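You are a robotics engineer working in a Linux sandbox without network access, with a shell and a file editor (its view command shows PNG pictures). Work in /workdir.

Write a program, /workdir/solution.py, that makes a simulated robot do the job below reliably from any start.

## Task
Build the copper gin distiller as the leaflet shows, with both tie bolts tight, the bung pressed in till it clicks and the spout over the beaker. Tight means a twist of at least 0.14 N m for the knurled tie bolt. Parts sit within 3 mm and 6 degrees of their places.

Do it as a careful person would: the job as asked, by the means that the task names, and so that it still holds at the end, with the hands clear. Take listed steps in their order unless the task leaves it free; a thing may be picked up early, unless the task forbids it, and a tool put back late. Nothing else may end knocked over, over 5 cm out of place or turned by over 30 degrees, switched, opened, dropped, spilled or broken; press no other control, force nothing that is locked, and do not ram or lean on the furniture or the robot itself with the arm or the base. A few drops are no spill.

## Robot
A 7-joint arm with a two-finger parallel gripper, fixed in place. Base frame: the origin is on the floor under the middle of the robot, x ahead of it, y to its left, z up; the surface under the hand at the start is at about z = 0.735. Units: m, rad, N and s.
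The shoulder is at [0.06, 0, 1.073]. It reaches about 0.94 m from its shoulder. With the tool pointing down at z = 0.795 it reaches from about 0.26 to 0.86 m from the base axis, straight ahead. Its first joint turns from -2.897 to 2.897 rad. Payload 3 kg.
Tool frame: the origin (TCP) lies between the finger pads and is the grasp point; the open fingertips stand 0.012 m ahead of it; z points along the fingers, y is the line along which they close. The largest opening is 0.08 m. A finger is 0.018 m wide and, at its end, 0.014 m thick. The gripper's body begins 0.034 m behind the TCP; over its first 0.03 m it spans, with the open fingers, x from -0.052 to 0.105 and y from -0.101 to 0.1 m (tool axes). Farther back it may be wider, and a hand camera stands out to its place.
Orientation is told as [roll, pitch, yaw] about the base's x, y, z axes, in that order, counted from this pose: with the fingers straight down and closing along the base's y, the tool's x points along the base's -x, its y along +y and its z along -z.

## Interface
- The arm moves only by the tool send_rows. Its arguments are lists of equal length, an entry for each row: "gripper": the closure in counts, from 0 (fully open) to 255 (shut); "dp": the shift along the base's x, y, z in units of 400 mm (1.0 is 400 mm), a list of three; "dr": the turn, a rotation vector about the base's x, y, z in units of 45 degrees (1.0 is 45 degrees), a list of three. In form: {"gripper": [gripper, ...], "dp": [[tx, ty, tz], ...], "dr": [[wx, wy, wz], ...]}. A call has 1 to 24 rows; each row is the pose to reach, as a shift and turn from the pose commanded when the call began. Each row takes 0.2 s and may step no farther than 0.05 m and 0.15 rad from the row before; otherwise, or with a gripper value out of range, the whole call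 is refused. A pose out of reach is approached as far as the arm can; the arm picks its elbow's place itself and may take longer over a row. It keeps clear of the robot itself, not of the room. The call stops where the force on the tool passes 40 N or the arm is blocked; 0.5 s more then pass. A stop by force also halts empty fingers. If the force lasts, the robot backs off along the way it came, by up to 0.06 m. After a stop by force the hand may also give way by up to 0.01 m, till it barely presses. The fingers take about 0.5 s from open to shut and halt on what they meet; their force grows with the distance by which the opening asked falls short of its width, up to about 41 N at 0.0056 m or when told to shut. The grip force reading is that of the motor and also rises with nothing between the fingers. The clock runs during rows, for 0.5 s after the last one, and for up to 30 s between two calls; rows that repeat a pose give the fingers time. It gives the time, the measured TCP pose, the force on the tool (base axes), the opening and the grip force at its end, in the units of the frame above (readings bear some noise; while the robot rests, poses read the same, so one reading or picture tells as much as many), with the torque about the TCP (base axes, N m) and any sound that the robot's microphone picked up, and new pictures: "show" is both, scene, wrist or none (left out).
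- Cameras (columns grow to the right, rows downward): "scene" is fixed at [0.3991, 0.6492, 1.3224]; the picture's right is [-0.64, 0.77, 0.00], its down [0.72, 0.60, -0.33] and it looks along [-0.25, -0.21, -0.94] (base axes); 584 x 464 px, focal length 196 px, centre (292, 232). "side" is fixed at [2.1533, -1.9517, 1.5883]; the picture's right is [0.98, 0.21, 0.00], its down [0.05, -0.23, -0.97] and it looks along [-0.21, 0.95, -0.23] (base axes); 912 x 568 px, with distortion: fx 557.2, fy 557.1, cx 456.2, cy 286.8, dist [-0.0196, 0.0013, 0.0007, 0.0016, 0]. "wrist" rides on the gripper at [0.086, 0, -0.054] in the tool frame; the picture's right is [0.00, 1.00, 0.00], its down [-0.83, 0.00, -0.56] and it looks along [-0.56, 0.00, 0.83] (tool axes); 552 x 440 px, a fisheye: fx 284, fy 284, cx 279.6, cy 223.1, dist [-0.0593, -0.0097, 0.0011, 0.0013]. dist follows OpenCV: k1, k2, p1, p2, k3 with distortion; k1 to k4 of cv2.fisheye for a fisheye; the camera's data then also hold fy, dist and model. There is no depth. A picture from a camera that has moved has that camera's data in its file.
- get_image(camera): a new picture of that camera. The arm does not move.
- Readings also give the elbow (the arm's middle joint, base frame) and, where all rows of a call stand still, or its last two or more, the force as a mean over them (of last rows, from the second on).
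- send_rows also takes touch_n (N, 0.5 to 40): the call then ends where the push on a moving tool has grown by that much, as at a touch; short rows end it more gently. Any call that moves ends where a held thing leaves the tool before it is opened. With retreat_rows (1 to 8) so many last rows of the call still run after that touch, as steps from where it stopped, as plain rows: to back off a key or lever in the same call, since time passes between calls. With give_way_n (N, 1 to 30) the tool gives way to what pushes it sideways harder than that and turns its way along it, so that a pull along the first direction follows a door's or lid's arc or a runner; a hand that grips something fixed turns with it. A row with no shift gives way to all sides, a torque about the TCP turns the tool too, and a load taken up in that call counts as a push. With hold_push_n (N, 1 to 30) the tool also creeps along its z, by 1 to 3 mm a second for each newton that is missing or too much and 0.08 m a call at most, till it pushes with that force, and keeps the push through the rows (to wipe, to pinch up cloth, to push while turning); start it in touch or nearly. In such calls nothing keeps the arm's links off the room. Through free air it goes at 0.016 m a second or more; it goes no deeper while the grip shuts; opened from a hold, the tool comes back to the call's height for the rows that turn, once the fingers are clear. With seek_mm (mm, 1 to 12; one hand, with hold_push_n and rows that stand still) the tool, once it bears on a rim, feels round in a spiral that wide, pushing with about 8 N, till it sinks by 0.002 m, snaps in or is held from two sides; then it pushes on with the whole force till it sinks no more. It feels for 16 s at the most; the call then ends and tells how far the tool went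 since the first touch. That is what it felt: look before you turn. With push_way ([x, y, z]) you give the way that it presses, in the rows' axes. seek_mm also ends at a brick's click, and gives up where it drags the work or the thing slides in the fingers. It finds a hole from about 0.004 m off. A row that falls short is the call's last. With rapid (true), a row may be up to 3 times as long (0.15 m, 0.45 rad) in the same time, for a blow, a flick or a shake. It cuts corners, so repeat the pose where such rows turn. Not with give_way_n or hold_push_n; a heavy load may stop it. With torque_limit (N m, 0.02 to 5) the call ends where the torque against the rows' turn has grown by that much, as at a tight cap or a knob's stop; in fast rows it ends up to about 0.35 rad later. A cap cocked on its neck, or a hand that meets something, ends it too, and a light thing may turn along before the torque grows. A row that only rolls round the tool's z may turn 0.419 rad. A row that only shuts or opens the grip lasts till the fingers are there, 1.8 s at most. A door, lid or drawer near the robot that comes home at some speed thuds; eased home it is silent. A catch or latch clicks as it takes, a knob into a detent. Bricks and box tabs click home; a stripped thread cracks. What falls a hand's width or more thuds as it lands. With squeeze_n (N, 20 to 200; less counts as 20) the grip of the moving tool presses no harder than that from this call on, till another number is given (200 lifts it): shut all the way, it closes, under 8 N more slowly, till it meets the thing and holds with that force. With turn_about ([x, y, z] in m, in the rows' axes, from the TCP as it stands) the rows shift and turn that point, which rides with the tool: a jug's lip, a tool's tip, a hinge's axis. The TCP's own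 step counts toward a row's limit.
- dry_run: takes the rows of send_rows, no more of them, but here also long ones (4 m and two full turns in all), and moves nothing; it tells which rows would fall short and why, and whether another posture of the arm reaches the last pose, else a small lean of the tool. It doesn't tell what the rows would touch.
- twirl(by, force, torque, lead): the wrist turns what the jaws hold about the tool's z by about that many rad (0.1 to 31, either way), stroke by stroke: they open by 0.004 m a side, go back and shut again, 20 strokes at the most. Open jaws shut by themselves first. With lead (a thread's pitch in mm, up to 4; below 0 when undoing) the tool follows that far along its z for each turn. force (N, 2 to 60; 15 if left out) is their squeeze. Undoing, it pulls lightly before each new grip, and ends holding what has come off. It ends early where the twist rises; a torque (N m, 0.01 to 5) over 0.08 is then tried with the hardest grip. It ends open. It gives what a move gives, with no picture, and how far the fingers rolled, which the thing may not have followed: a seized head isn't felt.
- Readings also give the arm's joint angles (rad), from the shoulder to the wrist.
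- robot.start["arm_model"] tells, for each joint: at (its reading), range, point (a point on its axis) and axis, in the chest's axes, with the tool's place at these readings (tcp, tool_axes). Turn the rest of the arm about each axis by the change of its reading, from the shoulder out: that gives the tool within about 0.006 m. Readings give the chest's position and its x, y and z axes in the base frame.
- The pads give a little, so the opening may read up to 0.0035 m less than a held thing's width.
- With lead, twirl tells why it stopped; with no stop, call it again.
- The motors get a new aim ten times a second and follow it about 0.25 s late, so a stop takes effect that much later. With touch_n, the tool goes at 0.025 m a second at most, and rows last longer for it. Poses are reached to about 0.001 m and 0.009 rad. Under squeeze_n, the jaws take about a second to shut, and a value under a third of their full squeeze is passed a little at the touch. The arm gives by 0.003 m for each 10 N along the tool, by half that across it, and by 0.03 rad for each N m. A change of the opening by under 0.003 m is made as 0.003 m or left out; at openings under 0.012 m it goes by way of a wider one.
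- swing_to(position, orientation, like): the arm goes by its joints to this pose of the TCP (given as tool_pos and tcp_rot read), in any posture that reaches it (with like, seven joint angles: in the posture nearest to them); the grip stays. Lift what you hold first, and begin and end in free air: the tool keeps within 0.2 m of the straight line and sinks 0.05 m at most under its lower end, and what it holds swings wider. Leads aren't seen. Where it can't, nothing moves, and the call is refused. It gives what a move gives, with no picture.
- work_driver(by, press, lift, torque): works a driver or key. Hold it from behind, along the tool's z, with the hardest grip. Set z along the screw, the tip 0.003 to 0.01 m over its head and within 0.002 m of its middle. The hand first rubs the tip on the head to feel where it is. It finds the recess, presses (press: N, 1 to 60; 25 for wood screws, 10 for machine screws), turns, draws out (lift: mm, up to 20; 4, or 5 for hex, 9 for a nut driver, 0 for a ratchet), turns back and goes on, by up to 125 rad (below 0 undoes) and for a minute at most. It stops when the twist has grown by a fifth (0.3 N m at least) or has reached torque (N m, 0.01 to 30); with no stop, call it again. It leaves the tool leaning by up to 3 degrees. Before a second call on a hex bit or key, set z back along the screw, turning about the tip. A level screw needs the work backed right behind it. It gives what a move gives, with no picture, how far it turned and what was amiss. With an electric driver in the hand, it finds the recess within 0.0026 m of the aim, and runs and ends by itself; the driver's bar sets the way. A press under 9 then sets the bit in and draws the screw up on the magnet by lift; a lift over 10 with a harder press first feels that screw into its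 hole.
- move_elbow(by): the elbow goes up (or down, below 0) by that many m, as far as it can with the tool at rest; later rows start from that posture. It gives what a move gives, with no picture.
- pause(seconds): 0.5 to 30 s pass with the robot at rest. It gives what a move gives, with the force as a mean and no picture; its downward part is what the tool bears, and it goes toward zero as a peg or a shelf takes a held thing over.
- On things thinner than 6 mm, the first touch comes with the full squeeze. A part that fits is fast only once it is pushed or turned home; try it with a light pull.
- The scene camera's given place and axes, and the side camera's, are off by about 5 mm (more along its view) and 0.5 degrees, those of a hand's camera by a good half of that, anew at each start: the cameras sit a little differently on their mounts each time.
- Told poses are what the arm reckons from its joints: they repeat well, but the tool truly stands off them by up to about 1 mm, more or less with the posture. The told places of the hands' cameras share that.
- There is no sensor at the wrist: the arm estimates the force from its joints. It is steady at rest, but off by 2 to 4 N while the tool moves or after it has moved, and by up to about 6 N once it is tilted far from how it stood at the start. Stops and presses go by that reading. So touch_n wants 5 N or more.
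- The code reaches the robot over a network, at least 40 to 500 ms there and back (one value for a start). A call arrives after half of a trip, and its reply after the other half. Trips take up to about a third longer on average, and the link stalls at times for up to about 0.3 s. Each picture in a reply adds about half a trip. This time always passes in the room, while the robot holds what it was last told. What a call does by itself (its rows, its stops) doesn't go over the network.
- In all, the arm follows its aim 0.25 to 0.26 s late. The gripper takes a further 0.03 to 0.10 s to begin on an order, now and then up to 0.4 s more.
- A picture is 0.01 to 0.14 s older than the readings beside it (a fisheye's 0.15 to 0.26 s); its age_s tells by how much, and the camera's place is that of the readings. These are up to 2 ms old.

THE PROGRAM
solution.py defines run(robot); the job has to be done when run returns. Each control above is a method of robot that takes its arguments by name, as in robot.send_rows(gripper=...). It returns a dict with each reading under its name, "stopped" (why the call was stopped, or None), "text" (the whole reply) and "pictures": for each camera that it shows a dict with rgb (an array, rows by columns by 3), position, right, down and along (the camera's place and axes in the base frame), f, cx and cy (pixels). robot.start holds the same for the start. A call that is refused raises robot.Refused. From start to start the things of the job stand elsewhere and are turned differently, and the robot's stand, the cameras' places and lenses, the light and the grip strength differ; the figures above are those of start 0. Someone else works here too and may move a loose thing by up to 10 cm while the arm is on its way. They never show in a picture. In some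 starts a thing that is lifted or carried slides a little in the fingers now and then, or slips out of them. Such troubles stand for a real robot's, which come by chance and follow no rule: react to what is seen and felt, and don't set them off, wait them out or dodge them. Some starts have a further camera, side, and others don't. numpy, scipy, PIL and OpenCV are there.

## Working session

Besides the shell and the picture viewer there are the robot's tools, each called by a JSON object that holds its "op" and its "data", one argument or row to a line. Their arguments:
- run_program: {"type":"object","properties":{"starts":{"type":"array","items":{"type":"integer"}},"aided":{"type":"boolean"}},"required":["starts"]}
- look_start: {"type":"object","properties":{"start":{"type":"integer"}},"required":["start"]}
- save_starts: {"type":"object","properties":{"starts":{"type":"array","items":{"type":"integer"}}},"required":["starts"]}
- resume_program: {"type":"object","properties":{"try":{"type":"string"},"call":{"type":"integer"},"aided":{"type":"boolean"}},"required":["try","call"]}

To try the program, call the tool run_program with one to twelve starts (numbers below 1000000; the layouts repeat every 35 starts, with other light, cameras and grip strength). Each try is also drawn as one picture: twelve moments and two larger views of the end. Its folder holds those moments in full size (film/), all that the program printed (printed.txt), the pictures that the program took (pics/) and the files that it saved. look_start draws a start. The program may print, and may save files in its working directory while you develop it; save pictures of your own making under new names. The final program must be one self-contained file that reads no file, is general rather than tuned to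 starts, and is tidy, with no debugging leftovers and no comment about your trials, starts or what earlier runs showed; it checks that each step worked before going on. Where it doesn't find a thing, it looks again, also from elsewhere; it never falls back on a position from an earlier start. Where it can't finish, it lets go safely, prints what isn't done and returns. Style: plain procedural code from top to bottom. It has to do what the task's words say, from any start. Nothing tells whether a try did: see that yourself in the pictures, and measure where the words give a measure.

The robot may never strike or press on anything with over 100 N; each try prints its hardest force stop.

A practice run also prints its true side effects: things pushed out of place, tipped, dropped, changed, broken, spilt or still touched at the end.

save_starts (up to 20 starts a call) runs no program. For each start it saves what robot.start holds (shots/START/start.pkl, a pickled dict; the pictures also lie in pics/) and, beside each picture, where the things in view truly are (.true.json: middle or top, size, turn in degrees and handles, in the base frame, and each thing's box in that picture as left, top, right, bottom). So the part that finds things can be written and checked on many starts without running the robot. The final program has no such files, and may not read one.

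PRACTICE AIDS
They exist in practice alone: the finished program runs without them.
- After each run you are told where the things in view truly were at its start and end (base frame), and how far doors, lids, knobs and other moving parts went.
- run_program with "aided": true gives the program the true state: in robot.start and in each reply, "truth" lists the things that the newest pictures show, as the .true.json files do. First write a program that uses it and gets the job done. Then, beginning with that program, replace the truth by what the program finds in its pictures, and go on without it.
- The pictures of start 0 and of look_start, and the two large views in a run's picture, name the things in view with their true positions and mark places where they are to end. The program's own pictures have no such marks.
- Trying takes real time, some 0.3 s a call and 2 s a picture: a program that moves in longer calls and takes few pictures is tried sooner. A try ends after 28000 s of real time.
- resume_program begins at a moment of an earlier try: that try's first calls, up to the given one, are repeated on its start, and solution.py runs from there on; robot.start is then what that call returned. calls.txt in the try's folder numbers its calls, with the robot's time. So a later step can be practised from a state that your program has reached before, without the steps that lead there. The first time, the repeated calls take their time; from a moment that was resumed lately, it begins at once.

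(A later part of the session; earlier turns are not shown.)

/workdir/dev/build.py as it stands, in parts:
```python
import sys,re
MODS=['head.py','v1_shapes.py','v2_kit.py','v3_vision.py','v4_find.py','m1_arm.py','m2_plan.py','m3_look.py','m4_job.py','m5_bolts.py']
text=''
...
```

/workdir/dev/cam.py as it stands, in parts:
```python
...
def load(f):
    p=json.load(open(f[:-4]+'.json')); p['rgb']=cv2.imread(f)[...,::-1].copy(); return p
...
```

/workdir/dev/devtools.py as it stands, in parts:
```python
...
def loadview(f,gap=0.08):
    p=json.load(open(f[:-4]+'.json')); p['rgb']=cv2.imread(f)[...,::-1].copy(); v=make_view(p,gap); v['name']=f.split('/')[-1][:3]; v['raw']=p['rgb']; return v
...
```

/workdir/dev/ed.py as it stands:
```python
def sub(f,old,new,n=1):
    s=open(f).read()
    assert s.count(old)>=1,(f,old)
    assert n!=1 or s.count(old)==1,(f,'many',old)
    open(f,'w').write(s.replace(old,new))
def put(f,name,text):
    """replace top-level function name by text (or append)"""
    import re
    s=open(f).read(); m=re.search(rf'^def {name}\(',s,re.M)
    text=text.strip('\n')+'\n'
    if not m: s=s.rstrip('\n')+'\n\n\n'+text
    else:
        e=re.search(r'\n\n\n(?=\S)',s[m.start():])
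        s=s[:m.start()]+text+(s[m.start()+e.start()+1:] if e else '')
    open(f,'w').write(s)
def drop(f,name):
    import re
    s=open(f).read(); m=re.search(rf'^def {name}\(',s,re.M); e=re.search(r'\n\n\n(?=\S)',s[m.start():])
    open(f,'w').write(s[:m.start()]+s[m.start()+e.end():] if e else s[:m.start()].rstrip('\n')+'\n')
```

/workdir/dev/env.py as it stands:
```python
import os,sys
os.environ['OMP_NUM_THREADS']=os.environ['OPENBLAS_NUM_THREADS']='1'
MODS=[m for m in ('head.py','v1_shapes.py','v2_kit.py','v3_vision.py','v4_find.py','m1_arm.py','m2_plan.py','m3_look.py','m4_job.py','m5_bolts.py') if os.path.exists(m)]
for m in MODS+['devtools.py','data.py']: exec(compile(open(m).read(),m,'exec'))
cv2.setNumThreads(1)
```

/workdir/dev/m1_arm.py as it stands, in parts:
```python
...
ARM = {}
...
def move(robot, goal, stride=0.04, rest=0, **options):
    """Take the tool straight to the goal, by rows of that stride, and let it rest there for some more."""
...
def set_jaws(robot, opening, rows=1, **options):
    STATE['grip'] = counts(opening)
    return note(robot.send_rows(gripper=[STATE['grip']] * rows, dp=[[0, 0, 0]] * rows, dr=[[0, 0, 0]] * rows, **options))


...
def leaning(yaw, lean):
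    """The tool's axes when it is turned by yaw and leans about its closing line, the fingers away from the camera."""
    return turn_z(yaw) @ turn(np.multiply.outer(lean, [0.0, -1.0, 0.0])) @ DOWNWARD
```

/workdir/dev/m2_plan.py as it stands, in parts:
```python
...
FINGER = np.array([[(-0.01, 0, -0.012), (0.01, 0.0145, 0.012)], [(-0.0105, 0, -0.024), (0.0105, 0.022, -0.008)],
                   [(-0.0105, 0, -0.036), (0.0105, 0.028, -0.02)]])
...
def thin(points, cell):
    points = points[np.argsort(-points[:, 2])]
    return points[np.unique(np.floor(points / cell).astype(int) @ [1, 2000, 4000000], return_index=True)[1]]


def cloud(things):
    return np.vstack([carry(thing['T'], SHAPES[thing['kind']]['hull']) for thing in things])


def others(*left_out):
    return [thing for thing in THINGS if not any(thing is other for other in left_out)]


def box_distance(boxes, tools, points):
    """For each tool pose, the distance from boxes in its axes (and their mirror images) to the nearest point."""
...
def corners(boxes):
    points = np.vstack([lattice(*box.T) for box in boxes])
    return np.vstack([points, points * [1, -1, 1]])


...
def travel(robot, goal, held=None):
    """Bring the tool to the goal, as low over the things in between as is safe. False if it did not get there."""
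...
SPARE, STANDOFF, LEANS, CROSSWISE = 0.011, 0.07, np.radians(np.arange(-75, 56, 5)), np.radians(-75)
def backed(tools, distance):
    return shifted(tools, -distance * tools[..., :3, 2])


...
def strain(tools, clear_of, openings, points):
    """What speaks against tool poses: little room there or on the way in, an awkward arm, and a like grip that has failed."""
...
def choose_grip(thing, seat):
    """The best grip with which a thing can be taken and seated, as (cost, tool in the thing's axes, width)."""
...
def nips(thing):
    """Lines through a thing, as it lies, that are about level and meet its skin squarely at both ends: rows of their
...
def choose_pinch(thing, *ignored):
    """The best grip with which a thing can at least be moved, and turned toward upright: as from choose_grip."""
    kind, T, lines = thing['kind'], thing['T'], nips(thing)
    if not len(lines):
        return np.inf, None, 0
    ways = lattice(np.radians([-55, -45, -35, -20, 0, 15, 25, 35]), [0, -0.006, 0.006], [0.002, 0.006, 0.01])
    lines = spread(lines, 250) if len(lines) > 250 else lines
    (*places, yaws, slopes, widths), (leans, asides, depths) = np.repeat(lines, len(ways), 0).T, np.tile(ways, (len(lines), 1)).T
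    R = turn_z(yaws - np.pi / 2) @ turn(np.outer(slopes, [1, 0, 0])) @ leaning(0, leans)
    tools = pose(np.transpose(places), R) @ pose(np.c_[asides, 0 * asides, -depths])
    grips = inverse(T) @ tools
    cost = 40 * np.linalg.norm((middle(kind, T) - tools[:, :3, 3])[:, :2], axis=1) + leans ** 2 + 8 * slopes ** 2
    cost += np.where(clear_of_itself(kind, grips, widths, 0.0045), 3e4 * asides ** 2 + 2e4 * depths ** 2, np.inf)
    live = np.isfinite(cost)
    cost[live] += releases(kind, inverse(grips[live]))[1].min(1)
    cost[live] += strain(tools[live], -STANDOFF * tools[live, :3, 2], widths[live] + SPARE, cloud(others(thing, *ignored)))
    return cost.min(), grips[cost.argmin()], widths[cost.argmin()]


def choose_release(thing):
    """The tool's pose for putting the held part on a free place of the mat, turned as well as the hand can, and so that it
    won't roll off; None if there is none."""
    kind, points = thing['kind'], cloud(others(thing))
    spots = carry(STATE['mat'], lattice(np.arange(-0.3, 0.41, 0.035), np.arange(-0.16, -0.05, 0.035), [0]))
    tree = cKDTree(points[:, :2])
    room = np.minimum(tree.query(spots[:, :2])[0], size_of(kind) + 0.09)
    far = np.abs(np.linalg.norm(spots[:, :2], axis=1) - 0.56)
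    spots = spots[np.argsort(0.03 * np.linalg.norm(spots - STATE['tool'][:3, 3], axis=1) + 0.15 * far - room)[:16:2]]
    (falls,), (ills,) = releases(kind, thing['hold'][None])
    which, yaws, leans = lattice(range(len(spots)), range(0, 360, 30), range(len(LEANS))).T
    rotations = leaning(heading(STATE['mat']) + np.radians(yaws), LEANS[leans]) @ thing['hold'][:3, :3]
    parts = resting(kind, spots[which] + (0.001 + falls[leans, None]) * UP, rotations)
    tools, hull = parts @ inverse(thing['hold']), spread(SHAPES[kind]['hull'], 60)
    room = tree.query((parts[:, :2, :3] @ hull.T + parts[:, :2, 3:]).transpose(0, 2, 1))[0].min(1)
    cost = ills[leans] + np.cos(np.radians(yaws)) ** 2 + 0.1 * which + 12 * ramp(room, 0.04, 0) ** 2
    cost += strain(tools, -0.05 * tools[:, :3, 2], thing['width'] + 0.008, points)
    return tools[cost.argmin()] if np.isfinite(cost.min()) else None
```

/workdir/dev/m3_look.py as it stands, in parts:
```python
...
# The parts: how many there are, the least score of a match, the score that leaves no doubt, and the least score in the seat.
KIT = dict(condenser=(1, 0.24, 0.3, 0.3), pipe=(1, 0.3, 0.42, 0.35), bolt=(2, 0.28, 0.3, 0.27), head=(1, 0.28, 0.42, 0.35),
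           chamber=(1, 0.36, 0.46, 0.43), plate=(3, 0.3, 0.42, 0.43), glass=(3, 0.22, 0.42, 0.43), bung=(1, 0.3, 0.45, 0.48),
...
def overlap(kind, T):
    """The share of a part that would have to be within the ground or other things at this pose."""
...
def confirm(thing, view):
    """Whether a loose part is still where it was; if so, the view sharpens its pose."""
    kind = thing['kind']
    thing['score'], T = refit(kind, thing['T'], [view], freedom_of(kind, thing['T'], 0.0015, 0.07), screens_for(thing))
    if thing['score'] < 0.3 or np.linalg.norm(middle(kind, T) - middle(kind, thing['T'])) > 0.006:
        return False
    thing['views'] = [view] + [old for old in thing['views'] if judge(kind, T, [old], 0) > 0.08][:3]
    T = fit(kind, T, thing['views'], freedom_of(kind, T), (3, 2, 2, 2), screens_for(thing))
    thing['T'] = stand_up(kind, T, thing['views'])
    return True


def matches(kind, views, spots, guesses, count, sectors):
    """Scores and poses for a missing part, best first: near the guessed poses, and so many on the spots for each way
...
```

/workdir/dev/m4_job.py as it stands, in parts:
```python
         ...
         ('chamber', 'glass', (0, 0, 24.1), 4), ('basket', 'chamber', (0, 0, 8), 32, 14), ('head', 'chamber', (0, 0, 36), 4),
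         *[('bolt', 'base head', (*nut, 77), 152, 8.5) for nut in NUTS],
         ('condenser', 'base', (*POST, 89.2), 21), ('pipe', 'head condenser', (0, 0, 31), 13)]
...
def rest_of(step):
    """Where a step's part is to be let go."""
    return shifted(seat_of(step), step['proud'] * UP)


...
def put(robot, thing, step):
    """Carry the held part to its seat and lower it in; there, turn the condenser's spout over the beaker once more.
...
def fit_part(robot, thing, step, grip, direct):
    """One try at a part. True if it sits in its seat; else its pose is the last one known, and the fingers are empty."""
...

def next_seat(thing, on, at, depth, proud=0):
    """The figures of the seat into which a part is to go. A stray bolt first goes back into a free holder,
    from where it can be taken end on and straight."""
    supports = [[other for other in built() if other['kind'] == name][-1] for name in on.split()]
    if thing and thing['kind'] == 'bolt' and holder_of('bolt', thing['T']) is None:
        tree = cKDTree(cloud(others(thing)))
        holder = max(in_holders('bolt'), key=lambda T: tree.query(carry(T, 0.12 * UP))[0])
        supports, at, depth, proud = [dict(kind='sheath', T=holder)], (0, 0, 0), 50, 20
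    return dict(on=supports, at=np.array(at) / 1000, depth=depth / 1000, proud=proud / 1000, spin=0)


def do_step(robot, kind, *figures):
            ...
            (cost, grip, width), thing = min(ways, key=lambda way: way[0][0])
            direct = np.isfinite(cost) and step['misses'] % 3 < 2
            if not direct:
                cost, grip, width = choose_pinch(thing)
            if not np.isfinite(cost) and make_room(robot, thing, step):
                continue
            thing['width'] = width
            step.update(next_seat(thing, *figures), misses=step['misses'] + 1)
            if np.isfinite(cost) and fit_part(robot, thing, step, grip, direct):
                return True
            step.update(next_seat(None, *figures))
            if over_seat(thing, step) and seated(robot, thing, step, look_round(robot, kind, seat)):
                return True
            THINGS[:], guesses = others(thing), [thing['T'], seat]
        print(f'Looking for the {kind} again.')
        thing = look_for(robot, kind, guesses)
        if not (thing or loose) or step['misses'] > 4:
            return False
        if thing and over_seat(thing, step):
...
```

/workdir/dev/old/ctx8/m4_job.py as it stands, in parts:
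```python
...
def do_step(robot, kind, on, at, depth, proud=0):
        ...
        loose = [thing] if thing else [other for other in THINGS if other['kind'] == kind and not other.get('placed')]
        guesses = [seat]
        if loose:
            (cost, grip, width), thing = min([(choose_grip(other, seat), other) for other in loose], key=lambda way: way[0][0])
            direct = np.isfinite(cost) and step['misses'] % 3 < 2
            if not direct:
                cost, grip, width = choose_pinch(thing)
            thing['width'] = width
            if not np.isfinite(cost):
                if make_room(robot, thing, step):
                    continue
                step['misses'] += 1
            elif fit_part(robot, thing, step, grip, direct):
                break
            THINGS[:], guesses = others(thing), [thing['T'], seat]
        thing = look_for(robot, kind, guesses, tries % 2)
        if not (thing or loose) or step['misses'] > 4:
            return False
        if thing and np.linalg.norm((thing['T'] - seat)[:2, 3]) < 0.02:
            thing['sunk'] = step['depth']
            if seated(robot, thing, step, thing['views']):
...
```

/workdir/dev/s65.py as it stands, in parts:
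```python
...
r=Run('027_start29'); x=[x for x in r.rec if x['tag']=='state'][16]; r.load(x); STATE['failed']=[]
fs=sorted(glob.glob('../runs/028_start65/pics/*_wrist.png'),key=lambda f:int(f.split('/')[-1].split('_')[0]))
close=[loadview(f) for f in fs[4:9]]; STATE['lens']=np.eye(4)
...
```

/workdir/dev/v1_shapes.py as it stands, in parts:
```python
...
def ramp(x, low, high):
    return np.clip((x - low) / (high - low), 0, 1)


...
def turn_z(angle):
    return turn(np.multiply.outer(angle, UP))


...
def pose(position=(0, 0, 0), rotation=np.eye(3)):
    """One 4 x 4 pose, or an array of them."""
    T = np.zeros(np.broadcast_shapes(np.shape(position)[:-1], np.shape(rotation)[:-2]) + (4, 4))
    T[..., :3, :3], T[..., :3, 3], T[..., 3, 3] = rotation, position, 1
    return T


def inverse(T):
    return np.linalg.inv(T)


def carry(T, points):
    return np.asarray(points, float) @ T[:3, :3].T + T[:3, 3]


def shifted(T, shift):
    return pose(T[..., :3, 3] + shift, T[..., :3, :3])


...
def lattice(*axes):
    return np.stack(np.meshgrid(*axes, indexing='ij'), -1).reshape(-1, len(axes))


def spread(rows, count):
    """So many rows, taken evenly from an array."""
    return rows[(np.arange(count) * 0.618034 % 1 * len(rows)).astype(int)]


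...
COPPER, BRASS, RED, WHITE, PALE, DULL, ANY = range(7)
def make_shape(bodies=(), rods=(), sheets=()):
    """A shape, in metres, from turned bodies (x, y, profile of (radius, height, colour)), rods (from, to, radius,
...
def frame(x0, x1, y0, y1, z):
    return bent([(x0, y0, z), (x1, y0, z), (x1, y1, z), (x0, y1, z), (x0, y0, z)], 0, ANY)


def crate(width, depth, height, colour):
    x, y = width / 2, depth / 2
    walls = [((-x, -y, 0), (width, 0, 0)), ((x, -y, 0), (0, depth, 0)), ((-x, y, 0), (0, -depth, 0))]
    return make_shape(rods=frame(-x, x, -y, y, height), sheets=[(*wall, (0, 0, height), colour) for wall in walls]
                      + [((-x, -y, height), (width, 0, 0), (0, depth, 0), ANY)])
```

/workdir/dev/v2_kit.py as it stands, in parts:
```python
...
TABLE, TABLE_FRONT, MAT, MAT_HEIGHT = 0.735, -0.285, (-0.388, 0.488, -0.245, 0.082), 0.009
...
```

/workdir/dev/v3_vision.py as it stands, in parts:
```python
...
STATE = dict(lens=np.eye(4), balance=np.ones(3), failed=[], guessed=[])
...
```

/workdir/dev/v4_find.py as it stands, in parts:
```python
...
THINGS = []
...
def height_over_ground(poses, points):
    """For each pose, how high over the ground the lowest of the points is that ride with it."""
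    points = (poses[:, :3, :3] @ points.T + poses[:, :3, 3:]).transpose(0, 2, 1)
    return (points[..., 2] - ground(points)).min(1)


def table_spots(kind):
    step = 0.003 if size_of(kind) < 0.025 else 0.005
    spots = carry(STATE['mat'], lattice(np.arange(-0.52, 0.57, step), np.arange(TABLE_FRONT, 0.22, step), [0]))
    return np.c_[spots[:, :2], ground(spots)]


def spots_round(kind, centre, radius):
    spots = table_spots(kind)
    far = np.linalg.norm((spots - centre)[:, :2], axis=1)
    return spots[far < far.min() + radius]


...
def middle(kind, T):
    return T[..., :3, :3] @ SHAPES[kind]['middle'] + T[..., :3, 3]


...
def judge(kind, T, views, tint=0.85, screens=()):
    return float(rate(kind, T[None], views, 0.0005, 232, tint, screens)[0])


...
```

View /workdir/dev/m1.png

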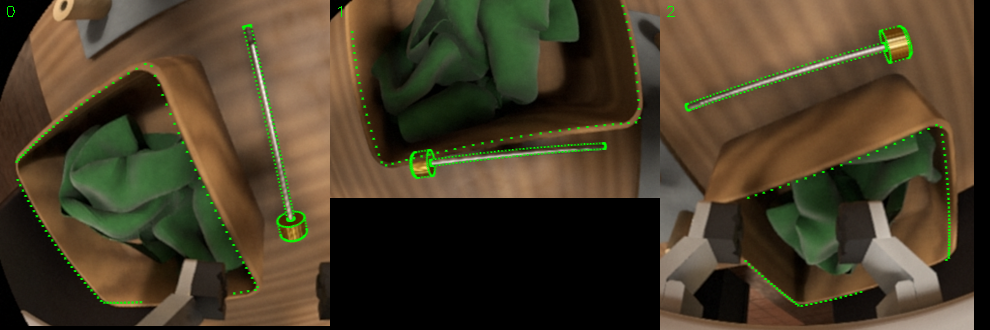

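```bash
cd /workdir/dev; cat > tmp.py <<'E'
from ed import *
put('v1_shapes.py','crate','''def crate(width, depth, height, colour):
    """A box with a rim of the given size, and its walls a little outside that."""
    x, y = width / 2 + 6, depth / 2 + 6
    walls = [((-x, -y, 0), (2 * x, 0, 0)), ((x, -y, 0), (0, 2 * y, 0)), ((-x, y, 0), (0, -2 * y, 0))]
    sheets = [(*wall, (0, 0, height), colour) for wall in walls] + [((-x, -y, height), (2 * x, 0, 0), (0, 2 * y, 0), ANY)]
    return make_shape(rods=frame(-width / 2, width / 2, -depth / 2, depth / 2, height), sheets=sheets)
''')
sub('m2_plan.py','''    kind, T, lines = thing['kind'], thing['T'], nips(thing)
''','''    kind, T, lines = thing['kind'], thing['T'], nips(thing)
    if kind == 'bolt':
        lines = lines[carry(inverse(T), lines[:, :3])[:, 2] > 0.11]
''')
sub('m2_plan.py','''def choose_release(thing):''','''def choose_nudge(thing):
    """A stroke of the shut fingertips that pushes a thing toward free room within easy reach, as the tool's poses at
    its start and at its end; None if there is none."""
    own, points, centre = cloud([thing]), cloud(others(thing)), middle(thing['kind'], thing['T'])
    which, angles, yaws, leans = lattice(range(16), range(0, 360, 30), range(0, 360, 45), [-45, -30, -15, 0]).T
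    ways, R = turn_z(np.radians(angles))[:, :, 0], leaning(np.radians(angles + yaws), np.radians(leans))
    touched = spread(thin(own, 0.01), 16)[which]
    starts = pose(touched - 0.022 * ways - 0.012 * R[:, :, 2], R)
    path = shifted(starts, np.multiply.outer([0, 0.035, 0.07], ways))
    path[..., 2, 3] += 0.002 - np.min([height_over_ground(tools, corners(FINGER)) for tools in path], 0)
    ends = spread(own, 30) + 0.06 * ways[:, None]
    cost = 8 * ramp(cKDTree(points).query(ends)[0], 0.13, 0).mean(1) + 20 * np.abs(np.linalg.norm(ends.mean(1)[:, :2], axis=1) - 0.56)
    cost += 30 * np.abs(np.cross(ways, touched - centre)[:, 2]) + np.radians(leans) ** 2
    cost[(box_distance(FINGER, path[0], thin(own, 0.003)) < 0.003) | (touched[:, 2] < path[0, :, 2, 3] - 0.01)] = np.inf
    for tools, obstacles in zip(path, (np.vstack([points, own]), points, points)):
        live = np.isfinite(cost)
        cost[live] += 0.3 * strain(tools[live], -STANDOFF * tools[live, :3, 2], 0, obstacles)
    return path[::2, cost.argmin()] if np.isfinite(cost.min()) else None


def choose_release(thing):''')
sub('m4_job.py','''def next_seat(''','''def nudge(robot, thing):
    """Push a part that the hand can't take a little way out into the open. False if the fingers can't get at it."""
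    stroke = choose_nudge(thing)
    if stroke is None:
        return False
    set_jaws(robot, 0)
    STATE['failed'].append(stroke[0])
    if travel(robot, backed(stroke[0], STANDOFF)):
        if not move(robot, stroke[0], 0.005, touch_n=8)['stopped']:
            move(robot, stroke[1], 0.004, touch_n=10)
        move(robot, backed(STATE['tool'], STANDOFF), 0.02)
    report('nudged', thing['kind'], dict(T=stroke[0]), dict(T=stroke[1]))
    return True


def next_seat(''')
sub('m4_job.py','''            if np.isfinite(cost) and fit_part(robot, thing, step, grip, direct):
                return True
''','''            if not np.isfinite(cost):
                step['misses'] -= nudge(robot, thing)
            elif fit_part(robot, thing, step, grip, direct):
                return True
''')
sub('v4_find.py','np.arange(TABLE_FRONT, 0.22, step)','np.arange(TABLE_FRONT, 0.25, step)')
E
python tmp.py; cat > tmp.py <<'E'
exec(open('env.py').read())
def report(*a): pass
a,b,c=pickle.load(open('s65.pkl','rb')); THINGS[:]=a; STATE.update(b); ARM.update(c); I=inverse(STATE['mat'])
t=THINGS[-1]; t0=time.time(); s=choose_nudge(t); print(time.time()-t0, None if s is None else ((I@s)[:,:3,3].round(3),(I@s)[0,:3,2].round(2)))
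tip=t['T'][:3,3].copy(); T0=t['T']
for ang in (10,20,30,45,60):
    t['T']=pose(tip,turn_z(np.radians(ang))@T0[:3,:3]); st=dict(next_seat(t,'base head',(0,46,77),152,8.5),kind='bolt')
    print(ang,round(choose_grip(t,rest_of(st))[0],1),round(choose_pinch(t)[0],1),choose_nudge(t) is not None)
THINGS.pop(); fs=sorted(glob.glob('../runs/028_start65/pics/*_wrist.png'),key=lambda f:int(f.split('/')[-1].split('_')[0]))
for k in (118,121,124,170):
    vs=[loadview(f,0.03) for f in fs[k:k+3]]; j=judge('bolt',T0,vs),judge('bolt',T0,vs,0),overlap('bolt',T0)
    print(k,np.round(j,2),[(round(s,2).item(),(carry(I,middle('bolt',T))*1000).round().tolist()) for s,T in matches('bolt',vs,spots_round('bolt',carry(STATE['mat'],[.37,.18,0]),0.07),[],2,1)[:2]])
E
python tmp.py
```

```text
0.5800275802612305 None
10 inf inf True
20 inf 12.1 True
30 12.7 11.6 True
45 11.4 10.0 True
60 4.9 9.5 True
118 [0.31 0.41 0.  ] [(0.35, [371.0, 205.0, -1.0]), (0.19, [372.0, 218.0, -1.0])]
121 [0.25 0.38 0.  ] [(0.25, [370.0, 205.0, -1.0]), (0.05, [367.0, 185.0, 15.0])]
124 [0.12 0.25 0.  ] [(0.11, [372.0, 205.0, 1.0]), (0.08, [376.0, 230.0, 8.0])]
170 [0.32 0.45 0.  ] [(0.32, [370.0, 205.0, -3.0]), (0.15, [372.0, 219.0, -1.0])]
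```

```bash
cd /workdir/dev; cat > tmp2.py <<'E'
from ed import *
sub('m2_plan.py',"which, angles, yaws, leans = lattice(range(16), range(0, 360, 30), range(0, 360, 45), [-45, -30, -15, 0]).T","which, gaps, angles, yaws, leans = lattice(range(20), [16, 24], range(0, 360, 22), range(0, 360, 45), [-50, -40, -20, 0]).T")
sub('m2_plan.py',"spread(thin(own, 0.01), 16)","spread(thin(own, 0.01), 20)")
sub('m2_plan.py',"touched - 0.022 * ways","touched - gaps[:, None] / 1000 * ways")
sub('m3_look.py',"bolt=(2, 0.28, 0.3, 0.27)","bolt=(2, 0.18, 0.24, 0.27)")
sub('m3_look.py',"    if thing['score'] < 0.3 or np.linalg","    if thing['score'] < (0.2 if kind == 'bolt' else 0.3) or np.linalg")
E
python tmp2.py; sed -i '/^THINGS.pop/,$d' tmp.py; python tmp.py
```

```text
2.106905460357666 None
10 inf inf True
20 inf 12.1 True
30 12.7 11.6 True
45 11.4 10.0 True
60 4.9 9.5 True
```

```bash
cd /workdir/dev; ls; wc -l *.py
```

```text
a.txt
b.txt
build.py
cal.pkl
cal_0.pkl
cal_1.pkl
cal_10.pkl
cal_11.pkl
cal_2.pkl
cal_3.pkl
cal_4.pkl
cal_5.pkl
cal_6.pkl
cal_7.pkl
cal_8.pkl
cal_9.pkl
cam.py
cand_0.pkl
cand_1.pkl
cand_10.pkl
cand_11.pkl
cand_2.pkl
cand_3.pkl
cand_4.pkl
cand_5.pkl
cand_6.pkl
cand_7.pkl
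cand_8.pkl
cand_9.pkl
col.pkl
data.py
dbg.py
devtools.py
e1.py
ed.py
env.py
ex1.py
ex2.py
ex3.py
ex4.py
fake.py
fin.py
fix4.pkl
head.py
knurl.py
l0.png
l1.png
l2.png
lay.py
lf.py
lg.sh
lib0.py
lib1.py
lq.sh
lz.sh
m1.png
m1_arm.py
m2.png
m2_plan.py
m3.png
m3_look.py
m4_job.py
m5_bolts.py
m_base.py
m_cal.py
m_col.py
m_parts.py
m_rods.py
meas.py
mkres.py
mont.py
old
refine.py
res.py
s65.pkl
s65.py
sc.py
sim.py
t_base.py
t_cal.py
t_chain.py
t_fall.py
t_grip.py
t_hold.py
t_mem.py
t_push.py
t_search.py
t_seat.py
t_slide.py
t_stock.py
t_survey.py
t_trav.py
tmp.py
tmp2.py
tr.py
v1_shapes.py
v2_kit.py
v3_vision.py
v4_find.py
x1.py
x2.py
x3.py
x4.py
x5.py
x6.py
x7.py
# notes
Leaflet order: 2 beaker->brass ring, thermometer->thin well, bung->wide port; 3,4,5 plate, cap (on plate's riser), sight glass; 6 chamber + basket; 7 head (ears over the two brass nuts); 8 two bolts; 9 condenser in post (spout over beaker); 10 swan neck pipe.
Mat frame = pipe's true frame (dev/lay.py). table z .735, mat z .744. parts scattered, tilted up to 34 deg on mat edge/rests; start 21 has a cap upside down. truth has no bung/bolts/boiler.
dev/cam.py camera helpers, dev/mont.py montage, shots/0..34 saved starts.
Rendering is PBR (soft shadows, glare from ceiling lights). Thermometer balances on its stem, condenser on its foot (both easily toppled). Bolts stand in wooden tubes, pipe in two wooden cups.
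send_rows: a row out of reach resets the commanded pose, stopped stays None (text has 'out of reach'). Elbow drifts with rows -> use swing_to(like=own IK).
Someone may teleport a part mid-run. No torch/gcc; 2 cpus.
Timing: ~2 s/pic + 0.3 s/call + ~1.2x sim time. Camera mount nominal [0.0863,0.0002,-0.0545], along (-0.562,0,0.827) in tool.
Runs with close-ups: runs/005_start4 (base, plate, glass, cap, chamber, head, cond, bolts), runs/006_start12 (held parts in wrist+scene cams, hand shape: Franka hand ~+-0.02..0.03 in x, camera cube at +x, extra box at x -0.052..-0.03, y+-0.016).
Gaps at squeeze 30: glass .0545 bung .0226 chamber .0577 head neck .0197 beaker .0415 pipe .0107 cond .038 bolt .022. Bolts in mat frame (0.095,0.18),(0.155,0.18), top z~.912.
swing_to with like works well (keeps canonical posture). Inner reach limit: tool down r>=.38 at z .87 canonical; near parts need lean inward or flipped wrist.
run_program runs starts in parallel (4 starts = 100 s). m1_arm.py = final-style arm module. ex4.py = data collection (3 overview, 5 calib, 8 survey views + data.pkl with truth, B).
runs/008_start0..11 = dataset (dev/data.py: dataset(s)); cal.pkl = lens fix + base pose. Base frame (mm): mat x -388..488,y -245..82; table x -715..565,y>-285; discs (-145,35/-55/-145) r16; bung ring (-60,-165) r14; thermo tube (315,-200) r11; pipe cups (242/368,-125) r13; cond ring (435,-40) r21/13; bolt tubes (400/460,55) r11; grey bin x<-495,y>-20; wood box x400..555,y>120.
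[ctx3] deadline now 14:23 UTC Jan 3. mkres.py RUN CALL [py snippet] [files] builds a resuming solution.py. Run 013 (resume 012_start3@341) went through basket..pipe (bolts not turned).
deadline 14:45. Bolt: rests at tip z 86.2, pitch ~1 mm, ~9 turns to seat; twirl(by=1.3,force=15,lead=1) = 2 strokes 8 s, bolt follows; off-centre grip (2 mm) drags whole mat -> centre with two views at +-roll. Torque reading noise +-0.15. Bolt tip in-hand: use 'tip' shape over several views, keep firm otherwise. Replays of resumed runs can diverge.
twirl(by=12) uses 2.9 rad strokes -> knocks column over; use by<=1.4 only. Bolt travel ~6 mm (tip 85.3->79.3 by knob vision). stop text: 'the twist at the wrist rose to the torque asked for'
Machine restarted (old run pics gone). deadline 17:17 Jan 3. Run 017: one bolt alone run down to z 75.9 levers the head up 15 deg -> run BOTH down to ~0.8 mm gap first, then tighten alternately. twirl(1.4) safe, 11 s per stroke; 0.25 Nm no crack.
    11 build.py
    35 cam.py
    17 data.py
    62 dbg.py
    34 devtools.py
    24 e1.py
    19 ed.py
     5 env.py
    14 ex1.py
    29 ex2.py
    33 ex3.py
    39 ex4.py
    11 fake.py
    13 fin.py
    13 head.py
    18 knurl.py
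    28 lay.py
    19 lf.py
    34 lib0.py
    37 lib1.py
   107 m1_arm.py
   305 m2_plan.py
   245 m3_look.py
   370 m4_job.py
    96 m5_bolts.py
     6 m_base.py
    14 m_cal.py
    35 m_col.py
    29 m_parts.py
    43 m_rods.py
    50 meas.py
    19 mkres.py
    14 mont.py
    56 refine.py
     8 res.py
    17 s65.py
    12 sc.py
    68 sim.py
    12 t_base.py
    15 t_cal.py
    20 t_chain.py
    35 t_fall.py
    28 t_grip.py
    30 t_hold.py
    14 t_mem.py
    13 t_push.py
    24 t_search.py
    19 t_seat.py
    24 t_slide.py
     7 t_stock.py
    28 t_survey.py
    25 t_trav.py
     8 tmp.py
     6 tmp2.py
     9 tr.py
   146 v1_shapes.py
    55 v2_kit.py
   233 v3_vision.py
   215 v4_find.py
     4 x1.py
     2 x2.py
    14 x3.py
    41 x4.py
    10 x5.py
    19 x6.py
    11 x7.py
  3056 total
```

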